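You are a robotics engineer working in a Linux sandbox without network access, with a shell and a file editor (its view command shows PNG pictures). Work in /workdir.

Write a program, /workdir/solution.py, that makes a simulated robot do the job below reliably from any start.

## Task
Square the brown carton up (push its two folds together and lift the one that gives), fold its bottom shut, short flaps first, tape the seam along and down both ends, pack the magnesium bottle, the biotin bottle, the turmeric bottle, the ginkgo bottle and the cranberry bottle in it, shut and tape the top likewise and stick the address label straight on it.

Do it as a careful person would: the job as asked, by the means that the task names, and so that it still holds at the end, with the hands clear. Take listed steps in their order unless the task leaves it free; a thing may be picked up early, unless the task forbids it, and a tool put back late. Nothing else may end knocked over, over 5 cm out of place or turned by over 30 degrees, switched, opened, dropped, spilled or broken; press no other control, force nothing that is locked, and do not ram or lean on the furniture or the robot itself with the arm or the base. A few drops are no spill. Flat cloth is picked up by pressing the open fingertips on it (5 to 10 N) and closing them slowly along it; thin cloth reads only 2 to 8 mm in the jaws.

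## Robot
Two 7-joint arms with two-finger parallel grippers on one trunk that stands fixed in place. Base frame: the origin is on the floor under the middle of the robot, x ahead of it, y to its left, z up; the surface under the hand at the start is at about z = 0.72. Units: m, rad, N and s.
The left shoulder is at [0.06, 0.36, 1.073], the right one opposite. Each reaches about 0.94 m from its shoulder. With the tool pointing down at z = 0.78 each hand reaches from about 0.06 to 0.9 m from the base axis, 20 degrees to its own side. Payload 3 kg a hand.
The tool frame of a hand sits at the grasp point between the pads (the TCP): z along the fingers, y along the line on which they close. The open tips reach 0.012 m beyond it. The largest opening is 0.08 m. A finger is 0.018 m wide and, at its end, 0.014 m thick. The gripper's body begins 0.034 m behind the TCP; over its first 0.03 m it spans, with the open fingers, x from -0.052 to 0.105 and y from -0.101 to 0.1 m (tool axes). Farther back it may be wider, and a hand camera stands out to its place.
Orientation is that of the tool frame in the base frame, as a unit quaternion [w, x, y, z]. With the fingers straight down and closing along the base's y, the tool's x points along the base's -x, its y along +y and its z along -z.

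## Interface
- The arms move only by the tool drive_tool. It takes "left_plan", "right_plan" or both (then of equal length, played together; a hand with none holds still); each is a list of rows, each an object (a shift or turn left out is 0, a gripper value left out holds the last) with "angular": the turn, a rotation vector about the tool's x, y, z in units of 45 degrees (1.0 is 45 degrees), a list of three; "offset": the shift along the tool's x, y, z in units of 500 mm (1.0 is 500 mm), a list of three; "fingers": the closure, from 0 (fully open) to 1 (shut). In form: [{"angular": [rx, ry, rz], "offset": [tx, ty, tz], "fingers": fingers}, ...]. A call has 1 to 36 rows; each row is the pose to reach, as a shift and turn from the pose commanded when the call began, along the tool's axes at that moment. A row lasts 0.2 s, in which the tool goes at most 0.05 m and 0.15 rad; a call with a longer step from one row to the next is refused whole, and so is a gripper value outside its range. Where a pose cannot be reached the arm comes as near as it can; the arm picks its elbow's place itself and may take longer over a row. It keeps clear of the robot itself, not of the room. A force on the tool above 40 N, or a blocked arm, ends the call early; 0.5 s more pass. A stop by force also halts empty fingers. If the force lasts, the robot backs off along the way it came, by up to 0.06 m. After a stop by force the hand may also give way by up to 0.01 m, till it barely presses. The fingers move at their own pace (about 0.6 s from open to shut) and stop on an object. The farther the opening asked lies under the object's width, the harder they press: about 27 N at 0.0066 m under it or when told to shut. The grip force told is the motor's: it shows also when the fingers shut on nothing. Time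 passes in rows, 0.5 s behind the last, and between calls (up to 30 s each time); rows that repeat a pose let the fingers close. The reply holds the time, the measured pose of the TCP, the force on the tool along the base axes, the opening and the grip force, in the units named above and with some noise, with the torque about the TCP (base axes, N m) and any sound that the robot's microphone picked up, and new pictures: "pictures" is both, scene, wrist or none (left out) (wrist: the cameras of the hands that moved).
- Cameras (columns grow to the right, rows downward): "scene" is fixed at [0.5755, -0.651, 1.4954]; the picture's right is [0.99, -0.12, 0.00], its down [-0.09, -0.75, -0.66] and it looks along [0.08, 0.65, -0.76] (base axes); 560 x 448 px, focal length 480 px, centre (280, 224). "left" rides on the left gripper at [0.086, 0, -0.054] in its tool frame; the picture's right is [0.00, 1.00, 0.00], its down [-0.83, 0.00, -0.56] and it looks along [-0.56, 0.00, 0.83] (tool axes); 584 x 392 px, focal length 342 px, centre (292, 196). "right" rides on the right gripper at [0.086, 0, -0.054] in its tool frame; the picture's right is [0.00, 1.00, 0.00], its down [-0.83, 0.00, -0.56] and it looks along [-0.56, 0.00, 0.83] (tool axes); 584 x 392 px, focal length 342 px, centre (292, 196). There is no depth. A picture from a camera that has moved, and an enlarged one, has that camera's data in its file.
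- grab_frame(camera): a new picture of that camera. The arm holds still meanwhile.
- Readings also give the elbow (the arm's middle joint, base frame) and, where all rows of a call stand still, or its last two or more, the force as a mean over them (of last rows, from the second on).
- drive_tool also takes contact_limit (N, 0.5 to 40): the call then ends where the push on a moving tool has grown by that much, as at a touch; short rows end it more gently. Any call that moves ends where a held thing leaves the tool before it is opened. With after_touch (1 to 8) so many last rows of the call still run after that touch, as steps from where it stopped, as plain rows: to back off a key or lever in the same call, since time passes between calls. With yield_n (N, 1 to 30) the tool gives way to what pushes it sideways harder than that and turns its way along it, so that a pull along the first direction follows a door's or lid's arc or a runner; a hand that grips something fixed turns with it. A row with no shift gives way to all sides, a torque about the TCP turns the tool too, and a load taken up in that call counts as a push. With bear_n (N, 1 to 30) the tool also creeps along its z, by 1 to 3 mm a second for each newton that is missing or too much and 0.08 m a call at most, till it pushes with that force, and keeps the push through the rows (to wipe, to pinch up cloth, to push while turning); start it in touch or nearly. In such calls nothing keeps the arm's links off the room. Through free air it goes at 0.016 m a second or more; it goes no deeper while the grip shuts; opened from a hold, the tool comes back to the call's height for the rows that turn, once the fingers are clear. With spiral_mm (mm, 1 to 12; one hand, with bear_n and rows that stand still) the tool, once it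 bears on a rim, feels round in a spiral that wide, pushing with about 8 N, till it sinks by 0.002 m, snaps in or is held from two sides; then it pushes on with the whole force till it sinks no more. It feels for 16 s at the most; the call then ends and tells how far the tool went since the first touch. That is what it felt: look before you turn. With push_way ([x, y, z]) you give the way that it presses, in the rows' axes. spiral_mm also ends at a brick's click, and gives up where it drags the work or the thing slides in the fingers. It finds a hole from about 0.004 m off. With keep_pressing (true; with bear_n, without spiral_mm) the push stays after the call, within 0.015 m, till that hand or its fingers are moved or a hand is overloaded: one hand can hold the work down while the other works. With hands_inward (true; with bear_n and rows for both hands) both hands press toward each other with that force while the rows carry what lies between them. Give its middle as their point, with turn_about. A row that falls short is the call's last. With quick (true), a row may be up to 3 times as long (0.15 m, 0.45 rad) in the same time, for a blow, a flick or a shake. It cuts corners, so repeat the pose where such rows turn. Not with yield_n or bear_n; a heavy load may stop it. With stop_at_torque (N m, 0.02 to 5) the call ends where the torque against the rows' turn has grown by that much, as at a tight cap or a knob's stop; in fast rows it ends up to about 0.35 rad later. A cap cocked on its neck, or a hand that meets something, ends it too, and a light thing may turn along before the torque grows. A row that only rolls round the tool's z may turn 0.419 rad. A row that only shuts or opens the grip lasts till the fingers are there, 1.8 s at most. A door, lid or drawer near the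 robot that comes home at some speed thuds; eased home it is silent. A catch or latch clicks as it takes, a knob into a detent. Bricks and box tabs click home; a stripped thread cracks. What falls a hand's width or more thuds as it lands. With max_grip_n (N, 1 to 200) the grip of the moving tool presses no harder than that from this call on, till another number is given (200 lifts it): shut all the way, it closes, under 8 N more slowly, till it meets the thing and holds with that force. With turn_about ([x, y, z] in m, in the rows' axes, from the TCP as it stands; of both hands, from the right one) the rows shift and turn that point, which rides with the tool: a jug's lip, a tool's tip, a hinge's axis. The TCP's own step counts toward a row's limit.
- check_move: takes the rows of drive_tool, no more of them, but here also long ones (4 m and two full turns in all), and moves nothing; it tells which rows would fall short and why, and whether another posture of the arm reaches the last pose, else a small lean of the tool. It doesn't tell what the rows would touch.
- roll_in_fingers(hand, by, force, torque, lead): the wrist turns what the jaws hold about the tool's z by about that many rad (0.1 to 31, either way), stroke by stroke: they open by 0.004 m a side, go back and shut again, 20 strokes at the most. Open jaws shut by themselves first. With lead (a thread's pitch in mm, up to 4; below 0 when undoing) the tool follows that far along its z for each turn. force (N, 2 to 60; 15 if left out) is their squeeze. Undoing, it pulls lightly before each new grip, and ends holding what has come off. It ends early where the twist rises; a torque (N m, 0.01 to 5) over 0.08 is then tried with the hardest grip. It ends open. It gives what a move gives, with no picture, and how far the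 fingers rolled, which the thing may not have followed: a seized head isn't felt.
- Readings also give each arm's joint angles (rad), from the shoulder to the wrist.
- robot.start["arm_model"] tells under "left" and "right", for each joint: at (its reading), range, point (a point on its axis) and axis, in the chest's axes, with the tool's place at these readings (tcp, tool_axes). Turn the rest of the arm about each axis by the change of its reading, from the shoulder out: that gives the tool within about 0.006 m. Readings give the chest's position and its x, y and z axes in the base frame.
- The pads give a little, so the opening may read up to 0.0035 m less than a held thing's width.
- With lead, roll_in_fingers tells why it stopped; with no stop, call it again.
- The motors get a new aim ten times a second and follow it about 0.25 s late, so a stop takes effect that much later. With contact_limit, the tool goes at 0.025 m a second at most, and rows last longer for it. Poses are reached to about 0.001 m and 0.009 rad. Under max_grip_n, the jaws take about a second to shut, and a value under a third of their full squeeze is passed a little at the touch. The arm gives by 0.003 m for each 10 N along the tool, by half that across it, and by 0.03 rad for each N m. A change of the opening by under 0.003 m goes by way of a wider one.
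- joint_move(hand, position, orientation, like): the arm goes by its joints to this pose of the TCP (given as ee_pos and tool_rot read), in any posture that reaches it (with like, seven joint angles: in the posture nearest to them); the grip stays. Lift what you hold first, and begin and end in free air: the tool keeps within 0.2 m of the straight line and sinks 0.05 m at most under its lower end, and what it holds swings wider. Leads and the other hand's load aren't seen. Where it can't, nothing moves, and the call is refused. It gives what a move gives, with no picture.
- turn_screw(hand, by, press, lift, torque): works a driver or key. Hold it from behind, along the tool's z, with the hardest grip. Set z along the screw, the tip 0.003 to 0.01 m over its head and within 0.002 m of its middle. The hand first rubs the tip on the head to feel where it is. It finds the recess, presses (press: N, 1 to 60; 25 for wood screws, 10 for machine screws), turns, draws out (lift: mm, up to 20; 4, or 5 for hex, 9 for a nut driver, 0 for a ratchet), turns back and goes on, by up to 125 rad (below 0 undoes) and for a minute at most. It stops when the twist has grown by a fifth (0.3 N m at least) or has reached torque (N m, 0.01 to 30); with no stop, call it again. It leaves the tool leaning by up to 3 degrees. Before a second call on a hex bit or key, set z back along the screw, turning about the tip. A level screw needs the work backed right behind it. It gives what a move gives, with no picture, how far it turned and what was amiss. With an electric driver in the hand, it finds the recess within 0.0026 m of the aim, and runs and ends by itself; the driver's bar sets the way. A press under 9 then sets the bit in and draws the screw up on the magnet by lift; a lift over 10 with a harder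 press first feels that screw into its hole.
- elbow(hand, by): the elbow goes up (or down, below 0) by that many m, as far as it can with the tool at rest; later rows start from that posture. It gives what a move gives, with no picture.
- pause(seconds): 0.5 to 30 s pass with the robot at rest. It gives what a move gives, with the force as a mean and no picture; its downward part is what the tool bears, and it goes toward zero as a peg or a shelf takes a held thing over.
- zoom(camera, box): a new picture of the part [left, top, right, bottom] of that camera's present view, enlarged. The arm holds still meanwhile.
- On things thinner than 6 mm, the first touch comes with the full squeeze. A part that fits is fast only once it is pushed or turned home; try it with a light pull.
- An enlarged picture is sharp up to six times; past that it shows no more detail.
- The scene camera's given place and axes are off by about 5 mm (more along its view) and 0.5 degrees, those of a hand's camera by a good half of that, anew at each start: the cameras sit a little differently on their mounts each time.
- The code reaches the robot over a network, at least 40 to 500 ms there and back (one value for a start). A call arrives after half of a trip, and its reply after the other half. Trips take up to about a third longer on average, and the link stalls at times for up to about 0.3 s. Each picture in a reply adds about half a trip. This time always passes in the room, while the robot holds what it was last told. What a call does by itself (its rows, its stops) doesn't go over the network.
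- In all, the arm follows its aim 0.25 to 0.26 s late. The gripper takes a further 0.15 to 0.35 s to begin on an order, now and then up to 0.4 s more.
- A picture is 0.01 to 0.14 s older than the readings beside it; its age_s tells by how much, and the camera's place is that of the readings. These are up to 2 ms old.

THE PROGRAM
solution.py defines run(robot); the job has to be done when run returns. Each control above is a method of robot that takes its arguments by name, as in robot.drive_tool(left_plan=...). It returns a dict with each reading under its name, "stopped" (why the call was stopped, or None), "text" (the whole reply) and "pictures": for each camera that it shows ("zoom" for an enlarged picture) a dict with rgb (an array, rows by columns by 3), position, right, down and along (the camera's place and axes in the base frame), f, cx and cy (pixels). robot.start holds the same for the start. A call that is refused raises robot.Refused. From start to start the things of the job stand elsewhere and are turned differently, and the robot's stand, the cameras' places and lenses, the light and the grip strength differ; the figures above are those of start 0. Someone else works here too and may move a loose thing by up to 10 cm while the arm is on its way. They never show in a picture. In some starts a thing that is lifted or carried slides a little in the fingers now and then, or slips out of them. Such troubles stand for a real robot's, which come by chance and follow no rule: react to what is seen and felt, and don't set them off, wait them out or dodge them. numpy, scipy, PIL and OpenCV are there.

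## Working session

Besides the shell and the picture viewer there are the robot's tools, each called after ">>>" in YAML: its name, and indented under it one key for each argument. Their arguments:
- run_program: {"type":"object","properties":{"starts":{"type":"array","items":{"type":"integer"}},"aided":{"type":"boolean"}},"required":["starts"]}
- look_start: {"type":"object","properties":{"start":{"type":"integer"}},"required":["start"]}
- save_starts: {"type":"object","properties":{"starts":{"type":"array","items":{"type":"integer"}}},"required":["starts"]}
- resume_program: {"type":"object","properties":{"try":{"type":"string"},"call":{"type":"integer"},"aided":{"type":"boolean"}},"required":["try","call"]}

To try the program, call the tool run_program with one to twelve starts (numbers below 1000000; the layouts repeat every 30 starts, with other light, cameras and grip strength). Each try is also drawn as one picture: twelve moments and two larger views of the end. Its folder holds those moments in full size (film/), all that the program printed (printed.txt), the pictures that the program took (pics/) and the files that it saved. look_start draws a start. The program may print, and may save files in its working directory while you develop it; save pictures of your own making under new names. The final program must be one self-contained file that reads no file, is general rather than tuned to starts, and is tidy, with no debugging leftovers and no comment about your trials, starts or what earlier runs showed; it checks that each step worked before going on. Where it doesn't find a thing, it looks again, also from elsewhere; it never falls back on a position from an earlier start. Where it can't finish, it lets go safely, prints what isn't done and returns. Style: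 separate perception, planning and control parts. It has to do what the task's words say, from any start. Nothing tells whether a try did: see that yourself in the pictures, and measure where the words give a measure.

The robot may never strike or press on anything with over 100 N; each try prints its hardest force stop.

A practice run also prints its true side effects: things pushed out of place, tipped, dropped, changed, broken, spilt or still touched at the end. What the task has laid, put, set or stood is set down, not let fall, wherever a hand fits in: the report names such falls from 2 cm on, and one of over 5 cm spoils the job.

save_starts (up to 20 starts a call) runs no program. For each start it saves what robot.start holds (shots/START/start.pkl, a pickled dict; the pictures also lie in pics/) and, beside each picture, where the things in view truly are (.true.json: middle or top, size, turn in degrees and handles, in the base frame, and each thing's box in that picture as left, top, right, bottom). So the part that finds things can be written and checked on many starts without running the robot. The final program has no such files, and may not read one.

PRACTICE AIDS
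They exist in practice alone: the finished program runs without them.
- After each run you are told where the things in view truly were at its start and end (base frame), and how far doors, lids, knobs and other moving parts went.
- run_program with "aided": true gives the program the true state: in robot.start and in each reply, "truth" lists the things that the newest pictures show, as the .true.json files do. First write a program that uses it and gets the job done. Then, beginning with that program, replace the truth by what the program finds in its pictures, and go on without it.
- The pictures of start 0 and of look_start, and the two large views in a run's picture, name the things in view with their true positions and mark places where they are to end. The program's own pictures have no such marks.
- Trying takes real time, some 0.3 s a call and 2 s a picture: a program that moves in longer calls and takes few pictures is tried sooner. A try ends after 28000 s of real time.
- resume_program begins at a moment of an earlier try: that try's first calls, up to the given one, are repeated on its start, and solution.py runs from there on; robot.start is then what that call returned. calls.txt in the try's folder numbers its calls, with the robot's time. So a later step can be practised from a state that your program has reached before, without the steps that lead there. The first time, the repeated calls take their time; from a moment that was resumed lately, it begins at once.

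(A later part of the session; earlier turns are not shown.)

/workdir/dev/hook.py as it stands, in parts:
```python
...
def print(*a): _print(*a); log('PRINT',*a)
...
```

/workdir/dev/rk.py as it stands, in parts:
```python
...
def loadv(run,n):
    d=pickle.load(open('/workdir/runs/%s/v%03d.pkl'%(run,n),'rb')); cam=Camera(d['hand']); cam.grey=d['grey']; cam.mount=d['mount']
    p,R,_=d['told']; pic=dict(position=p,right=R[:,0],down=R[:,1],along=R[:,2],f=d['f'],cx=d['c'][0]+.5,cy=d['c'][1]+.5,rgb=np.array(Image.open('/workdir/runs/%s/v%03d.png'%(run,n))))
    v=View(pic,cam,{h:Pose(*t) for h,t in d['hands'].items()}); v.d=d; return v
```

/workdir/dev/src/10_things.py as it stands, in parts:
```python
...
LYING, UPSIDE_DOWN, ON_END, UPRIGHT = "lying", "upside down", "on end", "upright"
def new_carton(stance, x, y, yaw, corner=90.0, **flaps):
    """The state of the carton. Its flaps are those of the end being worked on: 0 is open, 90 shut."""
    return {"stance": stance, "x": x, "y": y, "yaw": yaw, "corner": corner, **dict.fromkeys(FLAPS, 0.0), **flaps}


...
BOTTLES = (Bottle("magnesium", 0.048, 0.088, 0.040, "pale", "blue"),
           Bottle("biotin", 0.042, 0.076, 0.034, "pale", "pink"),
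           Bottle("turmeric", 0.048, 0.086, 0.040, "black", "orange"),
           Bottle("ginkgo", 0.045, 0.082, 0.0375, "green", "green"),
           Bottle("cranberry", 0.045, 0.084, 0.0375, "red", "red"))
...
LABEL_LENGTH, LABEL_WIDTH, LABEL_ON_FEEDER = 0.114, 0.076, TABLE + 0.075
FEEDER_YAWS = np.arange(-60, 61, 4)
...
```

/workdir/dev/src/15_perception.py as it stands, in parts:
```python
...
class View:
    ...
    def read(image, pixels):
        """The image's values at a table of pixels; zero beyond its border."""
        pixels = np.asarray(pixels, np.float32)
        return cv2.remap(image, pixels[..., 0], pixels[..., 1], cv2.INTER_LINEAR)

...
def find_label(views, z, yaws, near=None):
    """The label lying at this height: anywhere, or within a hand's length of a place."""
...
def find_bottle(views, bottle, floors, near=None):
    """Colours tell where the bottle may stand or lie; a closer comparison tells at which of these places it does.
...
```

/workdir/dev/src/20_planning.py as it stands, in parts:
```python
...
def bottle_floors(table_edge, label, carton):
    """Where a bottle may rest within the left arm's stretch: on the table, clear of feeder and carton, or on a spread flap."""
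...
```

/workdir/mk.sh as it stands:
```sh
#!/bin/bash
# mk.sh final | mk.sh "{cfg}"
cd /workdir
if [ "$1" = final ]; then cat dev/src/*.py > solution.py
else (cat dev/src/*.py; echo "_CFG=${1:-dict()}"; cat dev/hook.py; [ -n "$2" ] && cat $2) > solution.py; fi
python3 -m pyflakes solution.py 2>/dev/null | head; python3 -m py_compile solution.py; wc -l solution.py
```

```bash
cd /workdir; sed -n 331,850p dev/src/40_job.py | head -c 29900
```

```text
            self.stand_by("right")
            self.glance("right")
            place = place_of(self.carton)
        if self.carton["corner"] < 78:
            raise Trouble("the carton does not stay square")
        spot = standing_spot(self.table_edge, self.bottles, UPSIDE_DOWN, False)
        self.carry_by_flap(new_carton(UPSIDE_DOWN, **spot, corner=self.carton["corner"]))

    def slide(self):
        """Turn and shift the standing carton by an upright flap."""
        goal = {**self.carton, **self.spot()}
        if goal["left"] >= 38 and self.carton["yaw"] < -45:
            goal["yaw"] = -180.0
        self.stand_by("right")
        self.pinch(carton_frame(self.carton) @ flap_pinch(self.carton, goal), "across")
        self.carry_by_flap(goal)

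    # ---------------------------------------------------------------------------------- the bottom

    def fold_bottom_in(self):
        """Fold the short flaps down, and a long one over them far enough to keep them there."""
        arms, deep = self.arms, self.carton["left"] > 20
        frame = rim_frame(self.carton) @ level(0, 0, 0, 90)
        ways = {hand: [within(frame, part) for part in pinch_fold(hand, deep)] for hand in HANDS}
        for hand in HANDS:
            self.come(hand, ways[hand][0][0].moved(0.06 * SIDE[hand] * Y), "from the side")
        self.expect(far=85.0, near=85.0, left=45.0 if deep else 28.0)
        for part, step in enumerate((0.02, 0.006, 0.04, 0.01)):
            arms.move(**{hand: ways[hand][part] for hand in HANDS}, step=step)
            if part == 1 and min(arms.force(hand)[2] for hand in HANDS) < 3:
                raise Trouble("a short flap is not under the finger")

    def fold_bottom_shut(self):
        """Press the leaning long flap down, which pins the carton, and fold the other one over."""
        arms, rim = self.arms, rim_frame(self.carton)
        second, first = sorted(HANDS, key=self.carton.get)
        angles = {first: (20, 45, 62, 80, 97, 97, 97, 97, 95, 75, 55, 35, 15),
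                  second: (-15, 0, 5, 5, 0, 30, 60, 80, 95, 75, 55, 35, 15)}
        ways = {hand: [rim @ long_flap_push(hand, angle) for angle in angles[hand]] for hand in HANDS}
        for hand in HANDS:
            self.come(hand, ways[hand][0].moved(vec(0, 0.05 * SIDE[hand], 0.03)), "from the side")
        arms.move(**{hand: way[0] for hand, way in ways.items()})
        self.expect(**{first: 52.0, second: 44.0})
        arms.move(**ways, step=0.006)
        arms.move(**{hand: arms.aim[hand].moved(vec(0, 0.03 * SIDE[hand], 0.06)) for hand in HANDS})

    def tip_over(self):
        """Take the carton between both hands and lay it on its end, the open top toward the robot."""
        arms, frame = self.arms, carton_frame(self.carton)
        goal = new_carton(ON_END, self.table_edge + 0.148, -0.18, 0.0, 180 - self.carton["corner"])
        for hand in HANDS:
            self.come(hand, (frame @ side_squeeze(hand, 0.03)).moved(0.05 * Z), "against the sides")
        arms.move(**{hand: frame @ side_squeeze(hand, 0.015) for hand in HANDS})
        for clearance in np.arange(-0.003, -0.0125, -0.0015):
            arms.move(**{hand: frame @ side_squeeze(hand, clearance) for hand in HANDS}, step=0.004)
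            if (arms.force("left") - arms.force("right")) @ frame.R[:, 1] / 2 > 8:
                break
        else:
            raise Trouble("the hands did not meet the carton")
        self.expected = [goal]
        frames = carry_frames(self.carton, carton_frame(goal) @ Pose(np.zeros(3), turn(Y, 180)), 0.01)
        arms.move(**{hand: [way @ side_squeeze(hand, clearance) for way in frames[:-1]] for hand in HANDS}, step=0.02)
        arms.move(**{hand: [frames[-1] @ side_squeeze(hand, c) for c in (clearance, 0.004, 0.025)] for hand in HANDS}, step=0.005)

    def stand_upright(self):
        frame = carton_frame(self.carton)
        self.stand_by("right")
        self.pinch(frame @ Pose(vec(0, SIDE_WALL, WALL / 2 + 0.064), pointing(0, 90), 0.04), "upright pinch")
        upright = new_carton(UPRIGHT, self.table_edge + 0.135, -0.146, 0.0, self.carton["corner"])
        self.carry_by_flap(upright, {**upright, **standing_spot(self.table_edge, self.bottles, UPRIGHT, False)})

    # -------------------------------------------------------------------------------------- taping

    def take_gun(self):
        """Grip the handle with one finger against the roll, which braces the gun against twisting in the fingers."""
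        arms = self.arms
        for _ in range(4):
            believed = self.gun
            grip = place_of(believed) @ GUN_GRIP
            place = find_gun([self.view_from("right", grip.moved(0.05 * grip.R[:, 0] + 0.21 * Z).opened(0.08))])
            self.gun = place or self.seek("tape gun", find_gun, "right", believed)
            if place and not astray(place, believed, 0.015, 6):
                break
        else:
            raise Trouble("the tape gun is not found from above")
        grip = place_of(self.gun) @ GUN_GRIP
        behind = grip.moved(0.013 * grip.R[:, 0])
        arms.move(right=[behind.moved(0.08 * Z).opened(0.05), behind.moved(0.025 * Z)])
        arms.settle(right=behind)
        arms.grip("right", 0.028)
        arms.shift("right", -0.018 * grip.R[:, 0], step=0.004)
        if abs(arms.grip("right", 0.0) - 0.022) > 0.004:
            arms.grip("right", 0.05)
            raise Trouble("the fingers did not catch the tape gun's handle")
        self.in_hand["right"] = "gun"
        self.gun_seat = find_gun_seat(self.view("right"), arms.pose("right"))
        arms.shift("right", 0.04 * Z, step=0.02)

    def put_gun(self, place):
        arms, grip = self.arms, place_of(place) @ GUN_GRIP
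        if arms.aim["right"].R[2, 2] > -0.9:
            arms.move(right=[Pose(vec(0.5, -0.4, 1.1), gun_pose(0, 0, 90).R), Pose(vec(0.6, -0.43, 1.0), DOWN), grip.moved(0.08 * Z)])
        arms.move(right=[grip.moved(0.04 * Z), grip.moved(0.012 * Z)])
        arms.move(right=grip.moved(-0.008 * Z), step=0.004, contact_limit=3)
        arms.grip("right", 0.04)
        self.in_hand["right"], self.gun = None, place
        arms.move(right=[arms.aim["right"].moved(0.008 * grip.R[:, 0] + up * Z) for up in (0.003, 0.1)])

    def fetch_gun(self):
        """Find the tape gun that has slipped from the fingers, and lay it back where it was taken."""
        arms, place = self.arms, self.gun
        self.stand_by("left")
        self.gun = self.seek("tape gun", find_gun, "right", self.lost["gun"])
        try:
            if astray(self.gun, place, 0.05, 20):
                self.take_gun()
                here, there = arms.aim["right"], (place_of(place) @ GUN_GRIP).moved(0.04 * Z)
                arms.move(right=[here._replace(p=vec(here.p[0], there.p[1], here.p[2])), there._replace(R=half_turn("right", here.R, there.R))])
                self.put_gun(place)
            del self.lost["gun"]
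        except Trouble:
            self.gun = place
            raise

    def seal(self):
        """Press the two leaning long flaps down and tape them."""
        rim = rim_frame(self.carton)
        self.come("right", Pose(vec(0.55, -0.42, HIGH - 0.04), DOWN), "down")
        self.come("left", rim @ seam_hold(-0.045, 0, 0.065), "down")
        self.arms.move(left=rim @ seam_hold(-0.045, 0, 0), step=0.006)
        self.arms.press("left", 20, 8)
        self.tape()

    def tape(self):
        """With the left hand holding the flaps shut, run the gun up the far end, along the seam and down the near end."""
        arms = self.arms
        end = "bottom" if self.carton["stance"] == UPSIDE_DOWN else "top"
        self.expect(**dict.fromkeys(FLAPS, 90.0))
        self.stand_by("right")
        self.glance("right")
        lid = lid_frame(self.carton)
        up, onto, along = tape_path()
        self.take_gun()
        arms.heard("rip")
        roller = self.hang_gun(lid, up[0])
        trim = roller.meet_wall(up[0])
        roller.follow(up, trim)
        trim = roller.follow(onto, trim)
        if not arms.heard("rip"):
            raise Trouble("the tape did not catch")
        here = arms.aim["left"]
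        arms.lean_on("left", [here.moved(0.04 * Z), here.moved(vec(-0.01, 0.1, 0.07)),
                              Pose(here.p + vec(-0.01, 0.14, 0.07), pointing(-120, 60)), lid @ side_hold(0.04), lid @ side_hold(0)], 20)
        roller.follow(along, trim)
        roller.tear_off(along[-1])
        self.put_gun(self.gun_home if end == "top" else self.gun)
        arms.shift("left", vec(0, 0.05, 0.08))
        self.inspect_tape(end)

    def hang_gun(self, lid, start):
        """Bring the gun, hanging, before the far wall; allow for how it has shifted in the fingers on the way."""
        arms = self.arms
        arms.move(right=way_to_hang(lid, lid @ gun_pose(start.x + 0.032, start.z, 0)))
        seat = find_gun_seat(self.view("right"), arms.pose("right"))
        change = {name: seat[name] - self.gun_seat[name] if seat and self.gun_seat else 0.0 for name in ("aside", "sink", "pivot")}
        if abs(change["pivot"]) > 25 or self.gun_seat and not seat:
            raise Trouble("the tape gun has turned in the fingers")
        roller = Roller(arms, lid, seat_shift(change))
        arms.move(right=[roller.pose(start.x + out, start.z, 0) for out in (0.028, 0.014)])
        return roller

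    def inspect_tape(self, end):
        self.part_hands()
        poses = seam_viewpoints(self.carton)
        for hand in HANDS:
            self.come(hand, poses[hand], "looking back")
        views = [self.view(hand) for hand in HANDS]
        self.expect(**dict.fromkeys(FLAPS, 90.0))
        if not self.recognise(views, [self.carton]):
            raise Trouble("the carton cannot be made out")
        bare = bare_parts_of_seam(views, self.carton)
        if bare:
            print(f"The {end} has no tape " + " and ".join(bare))
        else:
            self.sealed.add(end)

    # ------------------------------------------------------------------------------------- packing

    def spread_flaps(self):
        """Bend the long top flaps outward till they stay level, out of the hand's way."""
        arms, rim = self.arms, rim_frame(self.carton)
        first = {hand: -self.carton[hand] - 14 for hand in HANDS}
        ways = {hand: [rim @ long_flap_spread(hand, angle) for angle in (*np.linspace(first[hand], 168, 14), 148, 128, 108, 88, 70)]
                for hand in HANDS}
        for hand in HANDS:
            self.come(hand, ways[hand][0].moved(vec(0, 0.1 * SIDE[hand], 0.1)), "across")
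        arms.move(**{hand: [way[0].moved(0.05 * Z), way[0]] for hand, way in ways.items()})
        self.expect(left=-92.0, right=-92.0)
        arms.move(**ways, step=0.007)

    def sight_bottle(self, bottle, R):
        """Bring the open hand over a standing bottle. Gives its grip, or None if the bottle is not as it was believed."""
        believed = self.bottles[bottle.name]
        view = self.view_from("left", cap_grip(bottle, believed, R).moved(0.1 * Z).opened(0.08))
        place = self.find_bottle([view], bottle, believed)
        if place and place["stance"] == UPRIGHT and not astray(place, believed, 0.012, 1):
            self.bottles[bottle.name] = place
            return cap_grip(bottle, place, R)
        self.bottles[bottle.name] = self.seek_bottle(bottle, believed)
        return None

    def close_on(self, grip, width):
        """Come gently along the fingers onto a part of a bottle that is so wide; tells whether they caught it."""
        arms = self.arms
        before = grip.moved(-0.035 * grip.R[:, 2]).opened(width + 0.02)
        self.come("left", before.at_height(max(before.p[2], CARRY_HEIGHT - 0.045)), "down")
        arms.move(left=before, step=0.03)
        if not arms.move(left=grip, step=0.005, contact_limit=6) and abs(arms.grip("left", 0.0) - width + 0.001) < 0.0032:
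            return True
        arms.grip("left", before.gap + 0.004)
        arms.move(left=[before.opened(None), before.moved(0.08 * Z)])
        return False

    def take_bottle(self, bottle, grip, width):
        if not self.close_on(grip, width):
            raise Trouble(f"the fingers did not catch the {bottle.name} bottle")
        self.in_hand["left"], self.taken_at = bottle, grip

    def set_bottle_down(self, pose):
        arms = self.arms
        arms.move(left=pose.moved(-0.008 * Z), step=0.004, contact_limit=3)
        if arms.gap("left") < 0.012:
            raise Trouble("the bottle has slipped from the fingers")
        arms.grip("left", arms.gap("left") + 0.007)
        self.in_hand["left"] = None

    def put_bottle(self, pose, height=CARRY_HEIGHT):
        """Carry the held bottle at this height to where the hand has this pose, and set it down."""
        arms = self.arms
        arms.move(left=[arms.aim["left"].at_height(height), pose.at_height(height), pose.moved(0.012 * Z)], step=0.035)
        self.set_bottle_down(pose)
        arms.move(left=arms.aim["left"].at_height(CARRY_HEIGHT))

    def others(self, bottle):
        return {other: self.bottles[other.name] for other in BOTTLES if other != bottle and other.name in self.bottles}

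    def free_spot(self, bottle):
        return bottle_spot(self.others(bottle).values(), self.bare_table, self.table_edge, self.bottles[bottle.name])

    def roomiest_at(self, bottle, poses):
        """The best of these poses of the hand at a bottle, if any has room; a spread flap gives way to the hand."""
        firm = [solid for other, state in self.others(bottle).items() for solid in other.shape(state)]
        firm += carton_shape({**self.carton, "left": -160.0} if self.carton["left"] < -70 else self.carton)
        firm += feeder_shape(self.label) if self.label else []
        return roomiest(poses, cloud(firm), cloud(carton_shape(self.carton)))

    def raising_grips(self, bottle, place):
        """Where to take a lying bottle and where to stand it, if there is room for both."""
        grips = [self.roomiest_at(bottle, poses) for poses in (lying_grips(bottle, place, True), raised_grips(bottle))]
        return grips if all(grips) else None

    def height_over_others(self, bottle):
        """How high the hand has to carry a lying bottle."""
        floor = self.bottles[bottle.name]["floor"]
        return 0.03 + max([floor + 0.008] + [other.shape(state)[0][:, 2].max() for other, state in self.others(bottle).items()])

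    def move_bottle_aside(self, bottle):
        place, spot = self.bottles[bottle.name], self.free_spot(bottle)
        if place["stance"] == LYING:
            self.raise_bottle(bottle)
            return
        grip = self.sight_bottle(bottle, reaching(place))
        if grip:
            self.take_bottle(bottle, grip, bottle.cap_width)
            self.put_bottle(cap_grip(bottle, spot, grip.R))
            self.bottles[bottle.name] = spot

    def raise_bottle(self, bottle):
        """Stand a fallen bottle up, or lay it where there is room for that. Which end is a pale cap may have to be felt."""
        arms = self.arms
        seen = self.bottles[bottle.name] = self.seek_bottle(bottle, self.bottles[bottle.name])
        if seen["stance"] != LYING:
            return
        for place in (seen, end_for_end(bottle, seen)) if bottle.cap_colour == "pale" else (seen,):
            grips = self.raising_grips(bottle, place)
            if grips is None:
                self.shift_fallen_bottle(bottle)
                return
            grip, end = grips
            if self.close_on(grip, bottle.cap_width):
                self.in_hand["left"], self.taken_at = bottle, grip
                arms.move(left=raising_way(grip, end, self.height_over_others(bottle), arms.reply["left_joint angles"][6]), step=0.02)
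                self.set_bottle_down(end)
                arms.grip("left", bottle.cap_width + 0.022)
                arms.move(left=[arms.aim["left"].moved(vec(0, 0.01, 0.04)), arms.aim["left"].moved(vec(0, 0.05, 0.2))])
                self.bottles[bottle.name] = standing_at(*end.p[:2])
                return

    def shift_fallen_bottle(self, bottle):
        """Lay the bottle on a free spot, turned no farther than is needed to stand it up from there."""
        arms, place, spot = self.arms, self.bottles[bottle.name], self.free_spot(bottle)
        grip = self.roomiest_at(bottle, lying_grips(bottle, place, False))
        if grip is None:
            raise Trouble(f"there is no room to take the {bottle.name} bottle")
        goals = [{**spot, "stance": LYING, "yaw": wrap(place["yaw"] + turned)} for turned in sorted(range(-180, 180, 20), key=abs)]
        ends = [bottle.frame(goal) @ bottle.frame(place).inverse() @ grip for goal in goals]
        fitting = [(goal, end) for goal, end in zip(goals, ends) if -195 < wrist_turn("left", end.R) < 85 and self.roomiest_at(bottle, [end])]
        goal, end = next((pair for pair in fitting if self.raising_grips(bottle, pair[0])), (goals[0], ends[0]))
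        self.take_bottle(bottle, grip, bottle.width)
        height = self.height_over_others(bottle)
        arms.move(left=[grip.at_height(height), Pose(end.p, half_turn("left", grip.R, end.R)).at_height(height)], step=0.035)
        self.put_bottle(end, height)
        self.bottles[bottle.name] = goal

    def pack(self):
        """Pack the bottles in turn; a fallen one is stood up first, and waits if there is no room for that yet."""
        def blocked(bottle):
            place = self.bottles[bottle.name]
            return place["stance"] == LYING and self.raising_grips(bottle, place) is None

        self.stand_by("right")
        for _ in range(2 * len(BOTTLES)):
            bottle = min((bottle for bottle in BOTTLES if bottle.name in self.bottles), key=blocked, default=None)
            if bottle is None:
                return
            if self.bottles[bottle.name]["stance"] == LYING or out_of_reach(self.bottles[bottle.name]):
                self.move_bottle_aside(bottle)
            else:
                self.pack_bottle(bottle)

    def pack_bottle(self, bottle):
        arms = self.arms
        yaw, held = packing_hand(self.places_inside[0][0])
        grip = self.sight_bottle(bottle, turn(Z, packing_turn(self.bottles[bottle.name], yaw)) @ held)
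        if grip is None:
            return
        self.take_bottle(bottle, grip, bottle.cap_width)
        self.glance("right")
        for _ in range(len(self.places_inside)):
            pose, here = packing_pose(bottle, self.carton, *self.places_inside[0]), arms.aim["left"].at_height(CARRY_HEIGHT)
            if np.linalg.norm(rotation_between(here.R, pose.R)) > 1:
                turning = [Pose(vec(0.72, 0.13, CARRY_HEIGHT), R) for R in (half_turn("left", here.R, pose.R), pose.R)]
                arms.move(left=[here, *turning], swing=0.15)
            if self.is_free(pose):
                break
            self.places_inside.append(self.places_inside.pop(0))
        else:
            raise Trouble(f"there is no room in the carton for the {bottle.name} bottle")
        self.set_bottle_down(pose)
        self.count_packed(bottle, self.places_inside[0])
        arms.move(left=[arms.aim["left"].at_height(CARRY_HEIGHT), arms.aim["left"]._replace(p=vec(0.66, 0.1, CARRY_HEIGHT))])

    def is_free(self, pose):
        """Lower the held bottle nearly to its place in the carton; by feel, if another has fallen in."""
        arms, jumbled = self.arms, None in self.packed.values()
        way = [arms.aim["left"].at_height(CARRY_HEIGHT), pose.at_height(CARRY_HEIGHT)]
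        arms.move(left=way + [pose.moved((0.1 if jumbled else 0.012) * Z)], step=0.035)
        return not (jumbled and arms.move(left=pose.moved(0.008 * Z), step=0.005, contact_limit=4))

    def count_packed(self, bottle, place):
        """Note the bottle's place in the carton, which is not known of one that fell in."""
        self.packed[bottle.name] = place
        del self.bottles[bottle.name], self.places_inside[0]

    def find_slipped_bottle(self):
        """A bottle that fell into the carton is packed; one that fell beside it may have knocked others over."""
        bottle, near = next(iter(self.lost.items()))
        if self.carton["stance"] == UPRIGHT and self.shows_inside(bottle):
            self.count_packed(bottle, None)
        else:
            self.stand_by("right")
            self.bottles[bottle.name] = self.seek_bottle(bottle, near)
            views = self.views_of("left", {"x": 0.72, "y": 0.17})
            for other, believed in self.others(bottle).items():
                self.bottles[other.name] = self.find_bottle(views, other, believed) or believed
        del self.lost[bottle]

    def shows_inside(self, bottle):
        self.stand_by("left")
        views = [self.view_from("right", pose) for pose in inside_viewpoints(self.carton)]
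        rim = place_of(self.carton)
        known = [solid for other in BOTTLES if self.packed.get(other.name)
                 for solid in other.shape(standing_at(*rim.point((*self.packed[other.name], 0))[:2], CARTON_FLOOR))]
        return area_inside(views, bottle, self.carton, known) > 0.00025

    # ------------------------------------------------------------------------------------- the top

    def shut_top(self):
        """Fold the short flaps down and the long ones over them; one hand always presses, so the carton stays put."""
        arms, carton, rim = self.arms, self.carton, rim_frame(self.carton)

        def bring_over(hand, x, gap):
            way = [rim @ long_flap_lift(hand, angle, x, gap) for angle in np.linspace(carton[hand] - 12, 86, 20)]
            outside = way[0].moved(0.038 * SIDE[hand] * rim.R[:, 1])
            arms.move(**{hand: [arms.aim[hand].moved(vec(0, 0.03 * SIDE[hand], 0.04)), outside.moved(0.07 * Z), outside, way[0]]})
            arms.move(**{hand: way}, step=0.01)

        def fold_short(hand, end, gap, radius):
            way = [rim @ short_flap_push(hand, end, angle, gap, radius) for angle in np.linspace(-15, 92, 13)]
            arms.move(**{hand: [arms.aim[hand].at_height(way[0].p[2] + 0.05), way[0].moved(0.05 * Z), way[0]]})
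            arms.move(**{hand: way}, step=0.008)
            arms.press(hand, 14)

        for hand in HANDS:
            self.come(hand, rim @ Pose(vec(0, 0.17 * SIDE[hand], 0.12), from_side(hand, 40), 0.0), "from the side")
        self.expect(far=88.0, near=88.0, right=45.0, left=13.0)
        if min(carton["far"], carton["near"]) <= 55:
            hold = rim @ tip_at(vec(-0.02, 0.066, 0), from_side("left", 40), 0.04, -1)
            arms.lean_on("left", [hold.moved(0.05 * Z), hold], 14)
            fold_short("right", 1, 0.0, 0.05)
            fold_short("left", -1, 0.08, 0.066)
        bring_over("right", 0.085, 0.0)
        arms.press("right", 14)
        if carton["left"] < 0:
            bring_over("left", -0.03, 0.06)
            arms.move(left=[rim @ long_flap_lift("left", angle, -0.03, 0.06) for angle in (75, 55, 35, 15, -5)], step=0.015)
        way = [rim @ seam_sweep(angle) for angle in np.linspace(-10, 86, 11)]
        arms.move(left=[arms.aim["left"].moved(vec(-0.02, 0.03, 0.07)), Pose(way[0].p + vec(-0.02, 0.04, 0.09), pointing(-120, 60)),
                        way[0].moved(0.06 * Z), way[0]])
        arms.move(left=way, step=0.01)
        arms.press("left", 20)
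        arms.move(right=[arms.aim["right"].moved(vec(0, -0.04, 0.05)), arms.aim["right"]._replace(p=vec(0.64, -0.38, HIGH - 0.04))])
        self.expected = []
        self.tape()

    def label_on_lid(self):
        """Look at the carton from the right, and find the label on its lid."""
        self.stand_by("right")
        views = [self.view("right")]
        if not self.recognise(views, [self.carton]):
            raise Trouble("the carton cannot be made out")
        return find_label(views, lid_frame(self.carton).p[2], self.carton["yaw"] + np.arange(-88, 90, 4), self.carton)

    def stick_label(self):
        label = self.label_on_lid()
        if label is None:
            self.take_label()
            self.lay_label()
            self.stand_by("left")
            label = self.label_on_lid()
            if label is None:
                raise Trouble("the label is not on the lid")
        self.press_label(label)
        label = self.label_on_lid()
        if label is None:
            raise Trouble("the label has not stayed on the lid")
        if abs(wrap(label["yaw"] - self.carton["yaw"], 90)) > 8:
            raise GiveUp("the label sticks askew")
        self.labelled = True

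    def take_label(self):
        """Pinch the label's free end and draw it off the feeder; once drawn, it clings to a finger till it is pinned."""
        arms = self.arms
        label = self.search(lambda views: find_label(views, LABEL_ON_FEEDER, FEEDER_YAWS, self.label), "left", self.label)
        if label is None:
            if self.label_drawn:
                return
            raise GiveUp("the label is nowhere to be seen")
        self.label, self.label_drawn = label, True
        pinch, feeder = label_pinch(self.label), place_of(self.label)
        self.come("left", pinch.moved(-0.07 * pinch.R[:, 2]), "forward")
        arms.move(left=pinch, step=0.02)
        arms.grip("left", 0.0)
        arms.move(left=[pinch.opened(None).moved(feeder.R @ vec(-back, 0, up))
                        for back, up in ((0.02, 0.005), (0.06, 0.015), (0.11, 0.03), (0.14, 0.08))], step=0.01)
        arms.move(left=arms.aim["left"].at_height(0.99), step=0.03)

    def lay_label(self):
        """Lay the label on the lid, and pin it with the right fingertips while the left ones come away from its glue."""
        arms = self.arms
        self.glance("right")
        lid = lid_frame(self.carton)
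        way, pin = within(lid, [label_lay(*angles) for angles in LABEL_LAY]), lid @ LABEL_PIN
        self.come("left", way[0].at_height(0.99).opened(0.0), "forward")
        arms.move(left=way[0].moved(0.03 * Z))
        self.come("right", pin.moved(vec(0.04, -0.22, 0.15)), "down")
        arms.move(left=way, step=0.01)
        arms.lean_on("right", [pin.moved(vec(0.04, 0, 0.06)), pin], 10)
        arms.grip("left", 0.012)
        arms.shift("left", lid.R @ vec(-0.05, 0, 0.005), step=0.005)
        arms.shift("right", vec(0.03, -0.1, 0.15))
        arms.shift("left", lid.R @ vec(-0.03, 0, 0.15))

    def press_label(self, label):
        """Dab the label down all over with the right fingertips."""
        arms = self.arms
        dabs = [place_of(label, label["z"]) @ tip_at(vec(x, y, 0), DOWN, 0.0) for x in (0, 0.038, -0.038) for y in (-0.018, 0.018)]
        self.stand_by("left")
        self.come("right", dabs[0].moved(0.02 * Z), "down")
        for dab in dabs:
            arms.move(right=[arms.aim["right"].at_height(dab.p[2] + 0.012), dab.moved(0.012 * Z)], step=0.02)
            if not arms.move(right=dab.moved(-0.006 * Z), step=0.003, contact_limit=3):
                raise Trouble("the fingers did not meet the lid")
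            arms.move(right=[arms.aim["right"]] * 5, bear_n=8)
        arms.shift("right", 0.1 * Z)

    def undone(self):
        """The parts of the job that are not known to be done."""
        parts = [("squaring the carton", self.carton is not None and self.carton["stance"] != LYING),
                 ("shutting and taping the bottom", "bottom" in self.sealed),
                 *((f"packing the {bottle.name} bottle", bottle.name in self.packed) for bottle in BOTTLES),
                 ("shutting and taping the top", "top" in self.sealed), ("sticking the label on", self.labelled)]
        return [name for name, done in parts if not done]


def run(robot):
    job = Job(robot)
    try:
        job.run()
    except (GiveUp, Trouble) as reason:
        print("Giving up:", reason)
        job.back_off()
    undone = job.undone()
    print("Not done: " + "; ".join(undone) if undone else "The carton is packed, taped and labelled.")
```

```bash
cd /workdir; cat dev/rk.py; cat lg.sh; cat tr.sh; ls runs/080_start42 | head -50; python3 -m pyflakes solution.py
```

```text
# offline reach with the new sources
import pickle,glob
_g={}
exec(open('/workdir/dev/off.py').read(),_g)
exec(open('/workdir/dev/pt.py').read())
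_st,ARM=_g['arms'](18)
def opts(hand,poses,n=12):
    if isinstance(poses,Pose): poses=[poses]
    _g['options'](ARM[hand],[(p.p,p.R) for p in poses],n)
def follow(hand,poses,posture):
    q=np.array(POSTURES[posture][hand] if isinstance(posture,str) else posture,float); a=ARM[hand]; out=[]
    for p in poses:
        q,e=a.ik(p.p,p.R,q,n=60,centre=0.02); m=np.minimum(q-a.lim[:,0],a.lim[:,1]-q); out.append((round(e,3),round(m.min(),2),int(m.argmin())+1))
    return out,q.round(2)
def loadv(run,n):
    d=pickle.load(open('/workdir/runs/%s/v%03d.pkl'%(run,n),'rb')); cam=Camera(d['hand']); cam.grey=d['grey']; cam.mount=d['mount']
    p,R,_=d['told']; pic=dict(position=p,right=R[:,0],down=R[:,1],along=R[:,2],f=d['f'],cx=d['c'][0]+.5,cy=d['c'][1]+.5,rgb=np.array(Image.open('/workdir/runs/%s/v%03d.png'%(run,n))))
    v=View(pic,cam,{h:Pose(*t) for h,t in d['hands'].items()}); v.d=d; return v
#!/bin/bash
# compact log: lg.sh rundir
grep -v -e "^  find_bottle 8" -e "^  find_label 8" -e "^  find_gun 8" /workdir/runs/$1/log.txt | sed -e 's/ bbf=.*//; s/ bw=.*//; s/ btf=.*//; s/ wall [0-9]*//; s/upside down/UD/; s/right=/r/; s/far=/f/; s/left=/l/; s/near=/n/; s/corner=/c/; s/ bottle//' | cut -c1-${2:-170}
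#!/bin/bash
awk -v a=$2 -v b=$3 '$1>=a && $1<=b' /workdir/runs/$1/trace.txt | sed 's/ q\[[^]]*\]//g; s/drive //; s/roll_along:[0-9]*/ra/; s/heard: //; s/stopped in row/STOP/; s/(\(left\|right\) hand): //; s/  */ /g; s/\[ /[/g; s/ \]/]/g' | cut -c1-${4:-110}
calls.txt
film
film.png
log.txt
pics
printed.txt
solution.py
state119.pkl
state13.pkl
state134.pkl
state149.pkl
state163.pkl
state179.pkl
state275.pkl
state292.pkl
state307.pkl
state31.pkl
state317.pkl
state350.pkl
state373.pkl
state420.pkl
state441.pkl
state52.pkl
state550.pkl
state596.pkl
state64.pkl
state93.pkl
trace.txt
v002.pkl
v002.png
v003.pkl
v003.png
v005.pkl
v005.png
v006.pkl
v006.png
v008.pkl
v008.png
v012.pkl
v012.png
v013.pkl
v013.png
v017.pkl
v017.png
v030.pkl
v030.png
v031.pkl
v031.png
v034.pkl
v034.png
python3.13: No module named pyflakes
```

```bash
cd /workdir; cat > dev/lint.py <<'E'
import ast,sys,builtins,symtable,re,glob
src=''.join(open(f).read() for f in sorted(glob.glob('/workdir/dev/src/*.py')))
t=symtable.symtable(src,'s','exec'); top={s.get_name() for s in t.get_symbols() if s.is_assigned() or s.is_imported() or s.is_namespace()}
def walk(tb):
    for s in tb.get_symbols():
        if s.is_global() and s.is_referenced() and s.get_name() not in top and not hasattr(builtins,s.get_name()): print('undefined',s.get_name(),'in',tb.get_name())
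        if tb.get_type()=='function' and s.is_local() and not s.is_referenced() and s.get_name() not in('_','self') and not s.get_name().startswith('.'):
            if not any(s.get_name() in [x.get_name() for x in c.get_symbols()] for c in tb.get_children()): print('unused local',s.get_name(),'in',tb.get_name())
    for c in tb.get_children(): walk(c)
walk(t)
for n in sorted(top):
    if len(re.findall(r'\b%s\b'%n,src))<2: print('unused',n)
tree=ast.parse(src)
for c in tree.body:
    if isinstance(c,ast.ClassDef):
        defs={f.name for f in c.body if isinstance(f,ast.FunctionDef)}
        attrs={n.attr for n in ast.walk(c) if isinstance(n,ast.Attribute) and isinstance(n.ctx,ast.Store)}|{n.target.id for n in c.body if isinstance(n,ast.AnnAssign)}|{x.id for n in c.body if isinstance(n,ast.Assign) for x in n.targets}
        for d in defs:
            if not d.startswith('__') and len(re.findall(r'\.%s\b'%d,src))<1: print('unused method',c.name,d)
        for n in ast.walk(c):
            if isinstance(n,ast.Attribute) and isinstance(n.value,ast.Name) and n.value.id=='self' and n.attr not in defs|attrs|{'_replace'}: print('no attr',c.name,n.attr)
print('long lines',sum(len(l)>135 for l in src.split('\n')),'max',max(len(l) for l in src.split('\n')))
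E
python3 dev/lint.py
cat > /tmp/t1.py <<'E'
exec(open('/workdir/dev/rk.py').read())
import time
left=[loadv('080_start42',2),loadv('080_start42',8)]
print([v.d['hand'] for v in left])
lab=find_label(left,LABEL_ON_FEEDER,FEEDER_YAWS); print(lab)
for c in (new_carton(LYING,.7,-.1,0),new_carton(UPRIGHT,.625,-.122,0)):
  fl=bottle_floors(.545,lab,c)
  for b in BOTTLES:
    t=time.time(); r=find_bottle(left,b,fl); print(b.name,r,round(time.time()-t,1))
print({k:v['centre'] for k,v in left[1].d['truth'].items() if 'bottle' in k})
E
python3 /tmp/t1.py
```

```text
unused local corner in box
unused local a in box
unused local b in box
unused local c in box
unused local ys in block
unused local zs in block
unused local x in drum
unused local y in drum
unused local radius in drum
unused local angles in drum
unused local state in shape
unused local width in side
unused local around in side
unused local gun in gun_shape
unused local v in lambda
unused local v in lambda
unused local v in lambda
unused local v in lambda
unused local v in lambda
unused local v in lambda
unused local v in lambda
unused local trial in offset
unused local colour in climb
unused local scale in climb
unused local ys in patch
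unused local score in scan
unused local hand in calibrate
unused local carton in with_other_flaps
unused local views in bare_parts_of_seam
unused local rim in bare_parts_of_seam
unused local middle in carton_viewpoints
unused local back in carton_viewpoints
unused local out in carton_viewpoints
unused local height in carton_viewpoints
unused local target in viewpoints
unused local frame in within
unused local gun in gun_spot
unused local carton in gun_spot
unused local goal in gun_spot
unused local k in gun_spot
unused local x in corner
unused local radius in corner
unused local slant in corner
unused local force in corner
unused local rim in inside_viewpoints
unused local random in cloud
unused local pose in merit
unused local leans in lying_grips
unused local along in lying_grips
unused local middle in lying_grips
unused local bottle in raised_grips
unused local over in raising_way
unused local i in genexpr
unused local height in rise
unused local hand in views_of
unused local grip in carry_by_flap
unused local path in push_folds
unused local i in push_folds
unused local frame in fold_bottom_in
unused local rim in fold_bottom_shut
unused local angles in fold_bottom_shut
unused local clearance in tip_over
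unused local frames in tip_over
unused local rim in spread_flaps
unused local first in spread_flaps
unused local bottle in others
unused local spot in shift_fallen_bottle
unused local rim in shows_inside
unused local x in bring_over
unused local gap in bring_over
unused local end in fold_short
unused local gap in fold_short
unused local radius in fold_short
unused local feeder in take_label
unused local label in press_label
long lines 5 max 144
['left', 'left']
{'x': np.float64(0.9373969054338365), 'y': np.float64(0.23171499635587048), 'yaw': np.float64(0.06239015610458993), 'z': 0.7949999999999999}
magnesium {'stance': 'upright', 'x': np.float64(0.5992193726552848), 'y': np.float64(0.11218580373390105), 'yaw': 0.0, 'floor': 0.72} 0.4
biotin {'stance': 'upright', 'x': np.float64(0.6328493685926195), 'y': np.float64(0.19344519100009056), 'yaw': 0.0, 'floor': 0.72} 0.3
turmeric {'stance': 'upright', 'x': np.float64(0.6950352133135663), 'y': np.float64(0.09052767207849056), 'yaw': 0.0, 'floor': 0.72} 0.4
ginkgo {'stance': 'upright', 'x': np.float64(0.7333507631885705), 'y': np.float64(0.20517074243505035), 'yaw': 0.0, 'floor': 0.72} 0.4
cranberry {'stance': 'upright', 'x': np.float64(0.8538426764563385), 'y': np.float64(0.09760675913477354), 'yaw': 0.0, 'floor': 0.72} 0.3
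magnesium {'stance': 'upright', 'x': np.float64(0.5992193726552848), 'y': np.float64(0.11218580373390105), 'yaw': 0.0, 'floor': 0.72} 0.6
biotin {'stance': 'upright', 'x': np.float64(0.6328493685926195), 'y': np.float64(0.19344519100009056), 'yaw': 0.0, 'floor': 0.72} 0.6
turmeric {'stance': 'upright', 'x': np.float64(0.6950352133135663), 'y': np.float64(0.09052767207849056), 'yaw': 0.0, 'floor': 0.72} 0.6
ginkgo {'stance': 'upright', 'x': np.float64(0.7333507631885705), 'y': np.float64(0.20517074243505035), 'yaw': 0.0, 'floor': 0.72} 0.6
cranberry {'stance': 'upright', 'x': np.float64(0.8538426764563385), 'y': np.float64(0.09760675913477354), 'yaw': 0.0, 'floor': 0.72} 0.6
{'magnesium bottle': [0.602, 0.113, 0.764], 'biotin bottle': [0.634, 0.194, 0.758], 'turmeric bottle': [0.697, 0.091, 0.763], 'ginkgo bottle': [0.734, 0.205, 0.761], 'cranberry bottle': [0.856, 0.098, 0.762]}
```

```bash
cd /workdir; sed -i "/unused local/d; /if tb.get_type()=='function' and s.is_local/d" dev/lint.py; cp -r dev/src dev/src_bak6; ./mk.sh "dict(maxtries=4,maxtrouble=4,bottle=(.17,(3,15),2),gun=(.3,(6,30),1))"
```

```text
2308 solution.py
```

>>> run_program:
  starts: [93,98,90,42,94,97,50,100,101,102,95,103]
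  aided: true

```text
start 93: the program ran to its end; ended at 927 s after 511 calls; force stops 0; side effects: order turmeric was dropped, not set down; turmeric bottle was let fall 11 cm into its place; picture: runs/081_start93/film.png
truly, at the start (base frame, m): brown carton middle [0.701, -0.097, 0.722], turned -100.0 degrees; magnesium bottle middle [0.617, 0.143, 0.764], turned -88.0 degrees; brown carton inside top [0.652, -0.088, 0.798], turned -100.0 degrees; biotin bottle middle [0.625, 0.22, 0.758], turned -115.0 degrees; turmeric bottle middle [0.733, 0.113, 0.763], turned -68.0 degrees; ginkgo bottle middle [0.73, 0.216, 0.761], turned -88.0 degrees; cranberry bottle middle [0.838, 0.04, 0.762], turned -92.0 degrees; address label middle [0.936, 0.243, 0.795], turned -58.0 degrees; brown carton back bottom flap middle [0.584, -0.229, 0.731], turned to 0.0 degrees (shut 90.0, open 0.0); brown carton front bottom flap middle [0.609, -0.081, 0.722], turned to 0.0 degrees (shut 90.0, open 0.0); brown carton left bottom flap middle [0.618, -0.052, 0.728], turned to 0.0 degrees (shut 90.0, open 0.0); brown carton back wall middle [0.677, -0.244, 0.731], turned to 178.0 degrees (shut 90.0, open 0.0); brown carton left wall middle [0.706, -0.067, 0.728], turned to 2.0 degrees (shut 90.0, open 0.0); brown carton back top flap middle [0.769, -0.26, 0.731], turned to 0.0 degrees (shut 90.0, open 0.0); brown carton left top flap middle [0.795, -0.082, 0.728], turned to 0.0 degrees (shut 90.0, open 0.0); brown carton front top flap middle [0.794, -0.112, 0.722], turned to 0.0 degrees (shut 90.0, open 0.0)
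truly, at the end (base frame, m): brown carton middle [0.625, -0.045, 0.777], turned 0.0 degrees; magnesium bottle middle [0.626, -0.12, 0.768], turned -89.0 degrees; biotin bottle middle [0.582, -0.148, 0.765], turned -116.0 degrees; turmeric bottle middle [0.579, -0.088, 0.77], turned -68.0 degrees; ginkgo bottle middle [0.73, 0.216, 0.761], turned -88.0 degrees; cranberry bottle middle [0.685, 0.164, 0.762], turned -95.0 degrees; address label middle [0.936, 0.243, 0.795], turned -58.0 degrees; brown carton left top flap middle [0.521, -0.121, 0.868], turned to 0.0 degrees (shut 90.0, open 0.0); brown carton right top flap middle [0.734, -0.122, 0.868], turned to -0.0 degrees (shut 90.0, open 0.0); brown carton front top flap middle [0.625, -0.007, 0.834], turned to -88.9 degrees (shut 90.0, open 0.0); brown carton back top flap middle [0.63, -0.237, 0.835], turned to -88.3 degrees (shut 90.0, open 0.0); brown carton back wall middle [0.63, -0.199, 0.778], turned to 92.4 degrees (shut 90.0, open 0.0); brown carton left wall middle [0.521, -0.121, 0.778], turned to 87.6 degrees (shut 90.0, open 0.0); brown carton right wall middle [0.734, -0.123, 0.778], turned to 87.6 degrees (shut 90.0, open 0.0); brown carton left bottom flap middle [0.559, -0.12, 0.726], turned to 89.7 degrees (shut 90.0, open 0.0); brown carton front bottom flap middle [0.625, -0.084, 0.722], turned to 90.0 degrees (shut 90.0, open 0.0)
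truly, parts that move: brown carton back bottom flap turns from 90 (shut) to 0 (open) degrees: 0 at the start, -1.5 to 90.3 on the way, 89.7 at the end; brown carton front bottom flap turns from 90 (shut) to 0 (open) degrees: 0 at the start, -1.6 to 90.3 on the way, 90 at the end; brown carton left bottom flap turns from 90 (shut) to 0 (open) degrees: 0 at the start, 0 to 91.5 on the way, 89.7 at the end; brown carton back wall turns from 90 (shut) to 0 (open) degrees: 178 at the start, 45 to 178 on the way, 92.4 at the end; brown carton left wall turns from 90 (shut) to 0 (open) degrees: 2 at the start, 2 to 88 on the way, 87.6 at the end; brown carton back top flap turns from 90 (shut) to 0 (open) degrees: 0 at the start, -165.2 to 2.6 on the way, -88.3 at the end; brown carton left top flap turns from 90 (shut) to 0 (open) degrees: 0 at the start, 0 to 0 on the way, 0 at the end; brown carton front top flap turns from 90 (shut) to 0 (open) degrees: 0 at the start, -166.2 to 2 on the way, -88.9 at the end
Trying again: the fingers did not catch the cranberry bottle
The bottom has no tape down the far end
Trying again: injected
Giving up: the turmeric bottle is nowhere to be seen
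Not done: packing the turmeric bottle; packing the ginkgo bottle; packing the cranberry bottle; shutting and taping the top; sticking the label on

start 98: the program ran to its end; ended at 1083 s after 613 calls; force stops 0; side effects: none; picture: runs/081_start98/film.png
truly, at the start (base frame, m): brown carton middle [0.704, -0.089, 0.722], turned -96.0 degrees; magnesium bottle middle [0.6, 0.138, 0.764], turned -98.0 degrees; brown carton inside top [0.655, -0.084, 0.798], turned -96.0 degrees; biotin bottle middle [0.618, 0.222, 0.758], turned -91.0 degrees; turmeric bottle middle [0.677, 0.09, 0.763], turned -30.0 degrees; ginkgo bottle middle [0.736, 0.253, 0.761], turned -81.0 degrees; cranberry bottle middle [0.768, 0.13, 0.762], turned -61.0 degrees; address label middle [0.925, 0.161, 0.795], turned -115.0 degrees; brown carton back bottom flap middle [0.596, -0.229, 0.731], turned to 0.0 degrees (shut 90.0, open 0.0); brown carton back wall middle [0.69, -0.238, 0.731], turned to 178.0 degrees (shut 90.0, open 0.0); display hook middle [0.721, 0.363, 0.755], turned -90.0 degrees; stand post middle [0.815, 0.375, 0.809], turned -90.0 degrees; display hook middle [0.721, 0.415, 0.755], turned -90.0 degrees; brown carton front bottom flap middle [0.611, -0.08, 0.722], turned to 0.0 degrees (shut 90.0, open 0.0); stand post middle [0.815, 0.455, 0.809], turned -90.0 degrees; brown carton back top flap middle [0.783, -0.247, 0.731], turned to 0.0 degrees (shut 90.0, open 0.0)
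truly, at the end (base frame, m): brown carton middle [0.621, -0.039, 0.777], turned 1.0 degrees; address label middle [0.618, -0.145, 0.835], turned -89.0 degrees; brown carton left top flap middle [0.557, -0.116, 0.829], turned to 89.8 degrees (shut 90.0, open 0.0); brown carton front top flap middle [0.622, -0.077, 0.833], turned to 90.1 degrees (shut 90.0, open 0.0); brown carton back top flap middle [0.63, -0.154, 0.833], turned to 90.1 degrees (shut 90.0, open 0.0); brown carton left wall middle [0.519, -0.118, 0.777], turned to 87.6 degrees (shut 90.0, open 0.0); brown carton back wall middle [0.631, -0.192, 0.777], turned to 92.4 degrees (shut 90.0, open 0.0); brown carton right top flap middle [0.695, -0.116, 0.829], turned to 89.8 degrees (shut 90.0, open 0.0); brown carton right wall middle [0.733, -0.114, 0.777], turned to 87.6 degrees (shut 90.0, open 0.0)
truly, parts that move: brown carton back bottom flap turns from 90 (shut) to 0 (open) degrees: 0 at the start, -1.3 to 90.3 on the way, 90 at the end; brown carton back wall turns from 90 (shut) to 0 (open) degrees: 178 at the start, 45 to 178 on the way, 92.4 at the end; brown carton front bottom flap turns from 90 (shut) to 0 (open) degrees: 0 at the start, -1.4 to 90.3 on the way, 90 at the end; brown carton back top flap turns from 90 (shut) to 0 (open) degrees: 0 at the start, -165 to 90.7 on the way, 90.1 at the end; brown carton left bottom flap turns from 90 (shut) to 0 (open) degrees: 0 at the start, 0 to 91.2 on the way, 89.7 at the end; brown carton left wall turns from 90 (shut) to 0 (open) degrees: 2 at the start, 2 to 87.7 on the way, 87.6 at the end; brown carton left top flap turns from 90 (shut) to 0 (open) degrees: 0 at the start, 0 to 101.1 on the way, 89.8 at the end; brown carton right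 wall turns from 90 (shut) to 0 (open) degrees: 2 at the start, 2 to 135 on the way, 87.6 at the end
Trying again: injected
Trying again: injected
The carton is packed, taped and labelled.

start 90: the program ran to its end; ended at 1201 s after 609 calls; force stops 0; side effects: none; picture: runs/081_start90/film.png
truly, at the start (base frame, m): brown carton middle [0.662, -0.082, 0.722], turned -72.0 degrees; magnesium bottle middle [0.618, 0.085, 0.764], turned -71.0 degrees; brown carton inside top [0.615, -0.097, 0.798], turned -72.0 degrees; biotin bottle middle [0.648, 0.242, 0.758], turned -137.0 degrees; turmeric bottle middle [0.72, 0.125, 0.763], turned -72.0 degrees; ginkgo bottle middle [0.73, 0.2, 0.761], turned -108.0 degrees; cranberry bottle middle [0.831, 0.089, 0.762], turned -123.0 degrees; address label middle [0.89, 0.228, 0.795], turned -87.0 degrees; brown carton back bottom flap middle [0.619, -0.253, 0.731], turned to 0.0 degrees (shut 90.0, open 0.0); brown carton back wall middle [0.709, -0.224, 0.731], turned to 178.0 degrees (shut 90.0, open 0.0); brown carton front bottom flap middle [0.573, -0.111, 0.722], turned to 0.0 degrees (shut 90.0, open 0.0); brown carton left bottom flap middle [0.567, -0.081, 0.728], turned to 0.0 degrees (shut 90.0, open 0.0); brown carton back top flap middle [0.798, -0.195, 0.731], turned to 0.0 degrees (shut 90.0, open 0.0); red tape gun middle [0.793, -0.419, 0.749], turned 5.0 degrees; brown carton left wall middle [0.653, -0.053, 0.728], turned to 2.0 degrees (shut 90.0, open 0.0); brown carton front top flap middle [0.751, -0.053, 0.722], turned to 0.0 degrees (shut 90.0, open 0.0)
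truly, at the end (base frame, m): brown carton middle [0.624, -0.042, 0.777], turned 1.0 degrees; address label middle [0.622, -0.149, 0.835], turned -89.0 degrees; brown carton left top flap middle [0.56, -0.119, 0.829], turned to 89.8 degrees (shut 90.0, open 0.0); brown carton front top flap middle [0.625, -0.08, 0.833], turned to 90.1 degrees (shut 90.0, open 0.0); brown carton back top flap middle [0.632, -0.157, 0.833], turned to 90.1 degrees (shut 90.0, open 0.0); brown carton left wall middle [0.522, -0.121, 0.777], turned to 87.7 degrees (shut 90.0, open 0.0); brown carton back wall middle [0.633, -0.196, 0.777], turned to 92.3 degrees (shut 90.0, open 0.0); brown carton right top flap middle [0.697, -0.119, 0.829], turned to 89.8 degrees (shut 90.0, open 0.0); brown carton right wall middle [0.735, -0.117, 0.777], turned to 87.7 degrees (shut 90.0, open 0.0)
truly, parts that move: brown carton back bottom flap turns from 90 (shut) to 0 (open) degrees: 0 at the start, -1.4 to 90.3 on the way, 90 at the end; brown carton back wall turns from 90 (shut) to 0 (open) degrees: 178 at the start, 45 to 178 on the way, 92.3 at the end; brown carton front bottom flap turns from 90 (shut) to 0 (open) degrees: 0 at the start, -1.5 to 90.3 on the way, 90 at the end; brown carton left bottom flap turns from 90 (shut) to 0 (open) degrees: 0 at the start, 0 to 91 on the way, 89.7 at the end; brown carton back top flap turns from 90 (shut) to 0 (open) degrees: 0 at the start, -159.5 to 90.6 on the way, 90.1 at the end; brown carton left wall turns from 90 (shut) to 0 (open) degrees: 2 at the start, 2 to 87.8 on the way, 87.7 at the end; brown carton front top flap turns from 90 (shut) to 0 (open) degrees: 0 at the start, -161.3 to 90.3 on the way, 90.1 at the end; brown carton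 left top flap turns from 90 (shut) to 0 (open) degrees: 0 at the start, 0 to 101.1 on the way, 89.8 at the end
Trying again: it found no way there; nothing moved
Trying again: injected
The carton is packed, taped and labelled.

start 42: the program ran to its end; ended at 1179 s after 680 calls; force stops 0; side effects: order biotin was dropped, not set down; biotin bottle was let fall 16 cm into its place; picture: runs/081_start42/film.png
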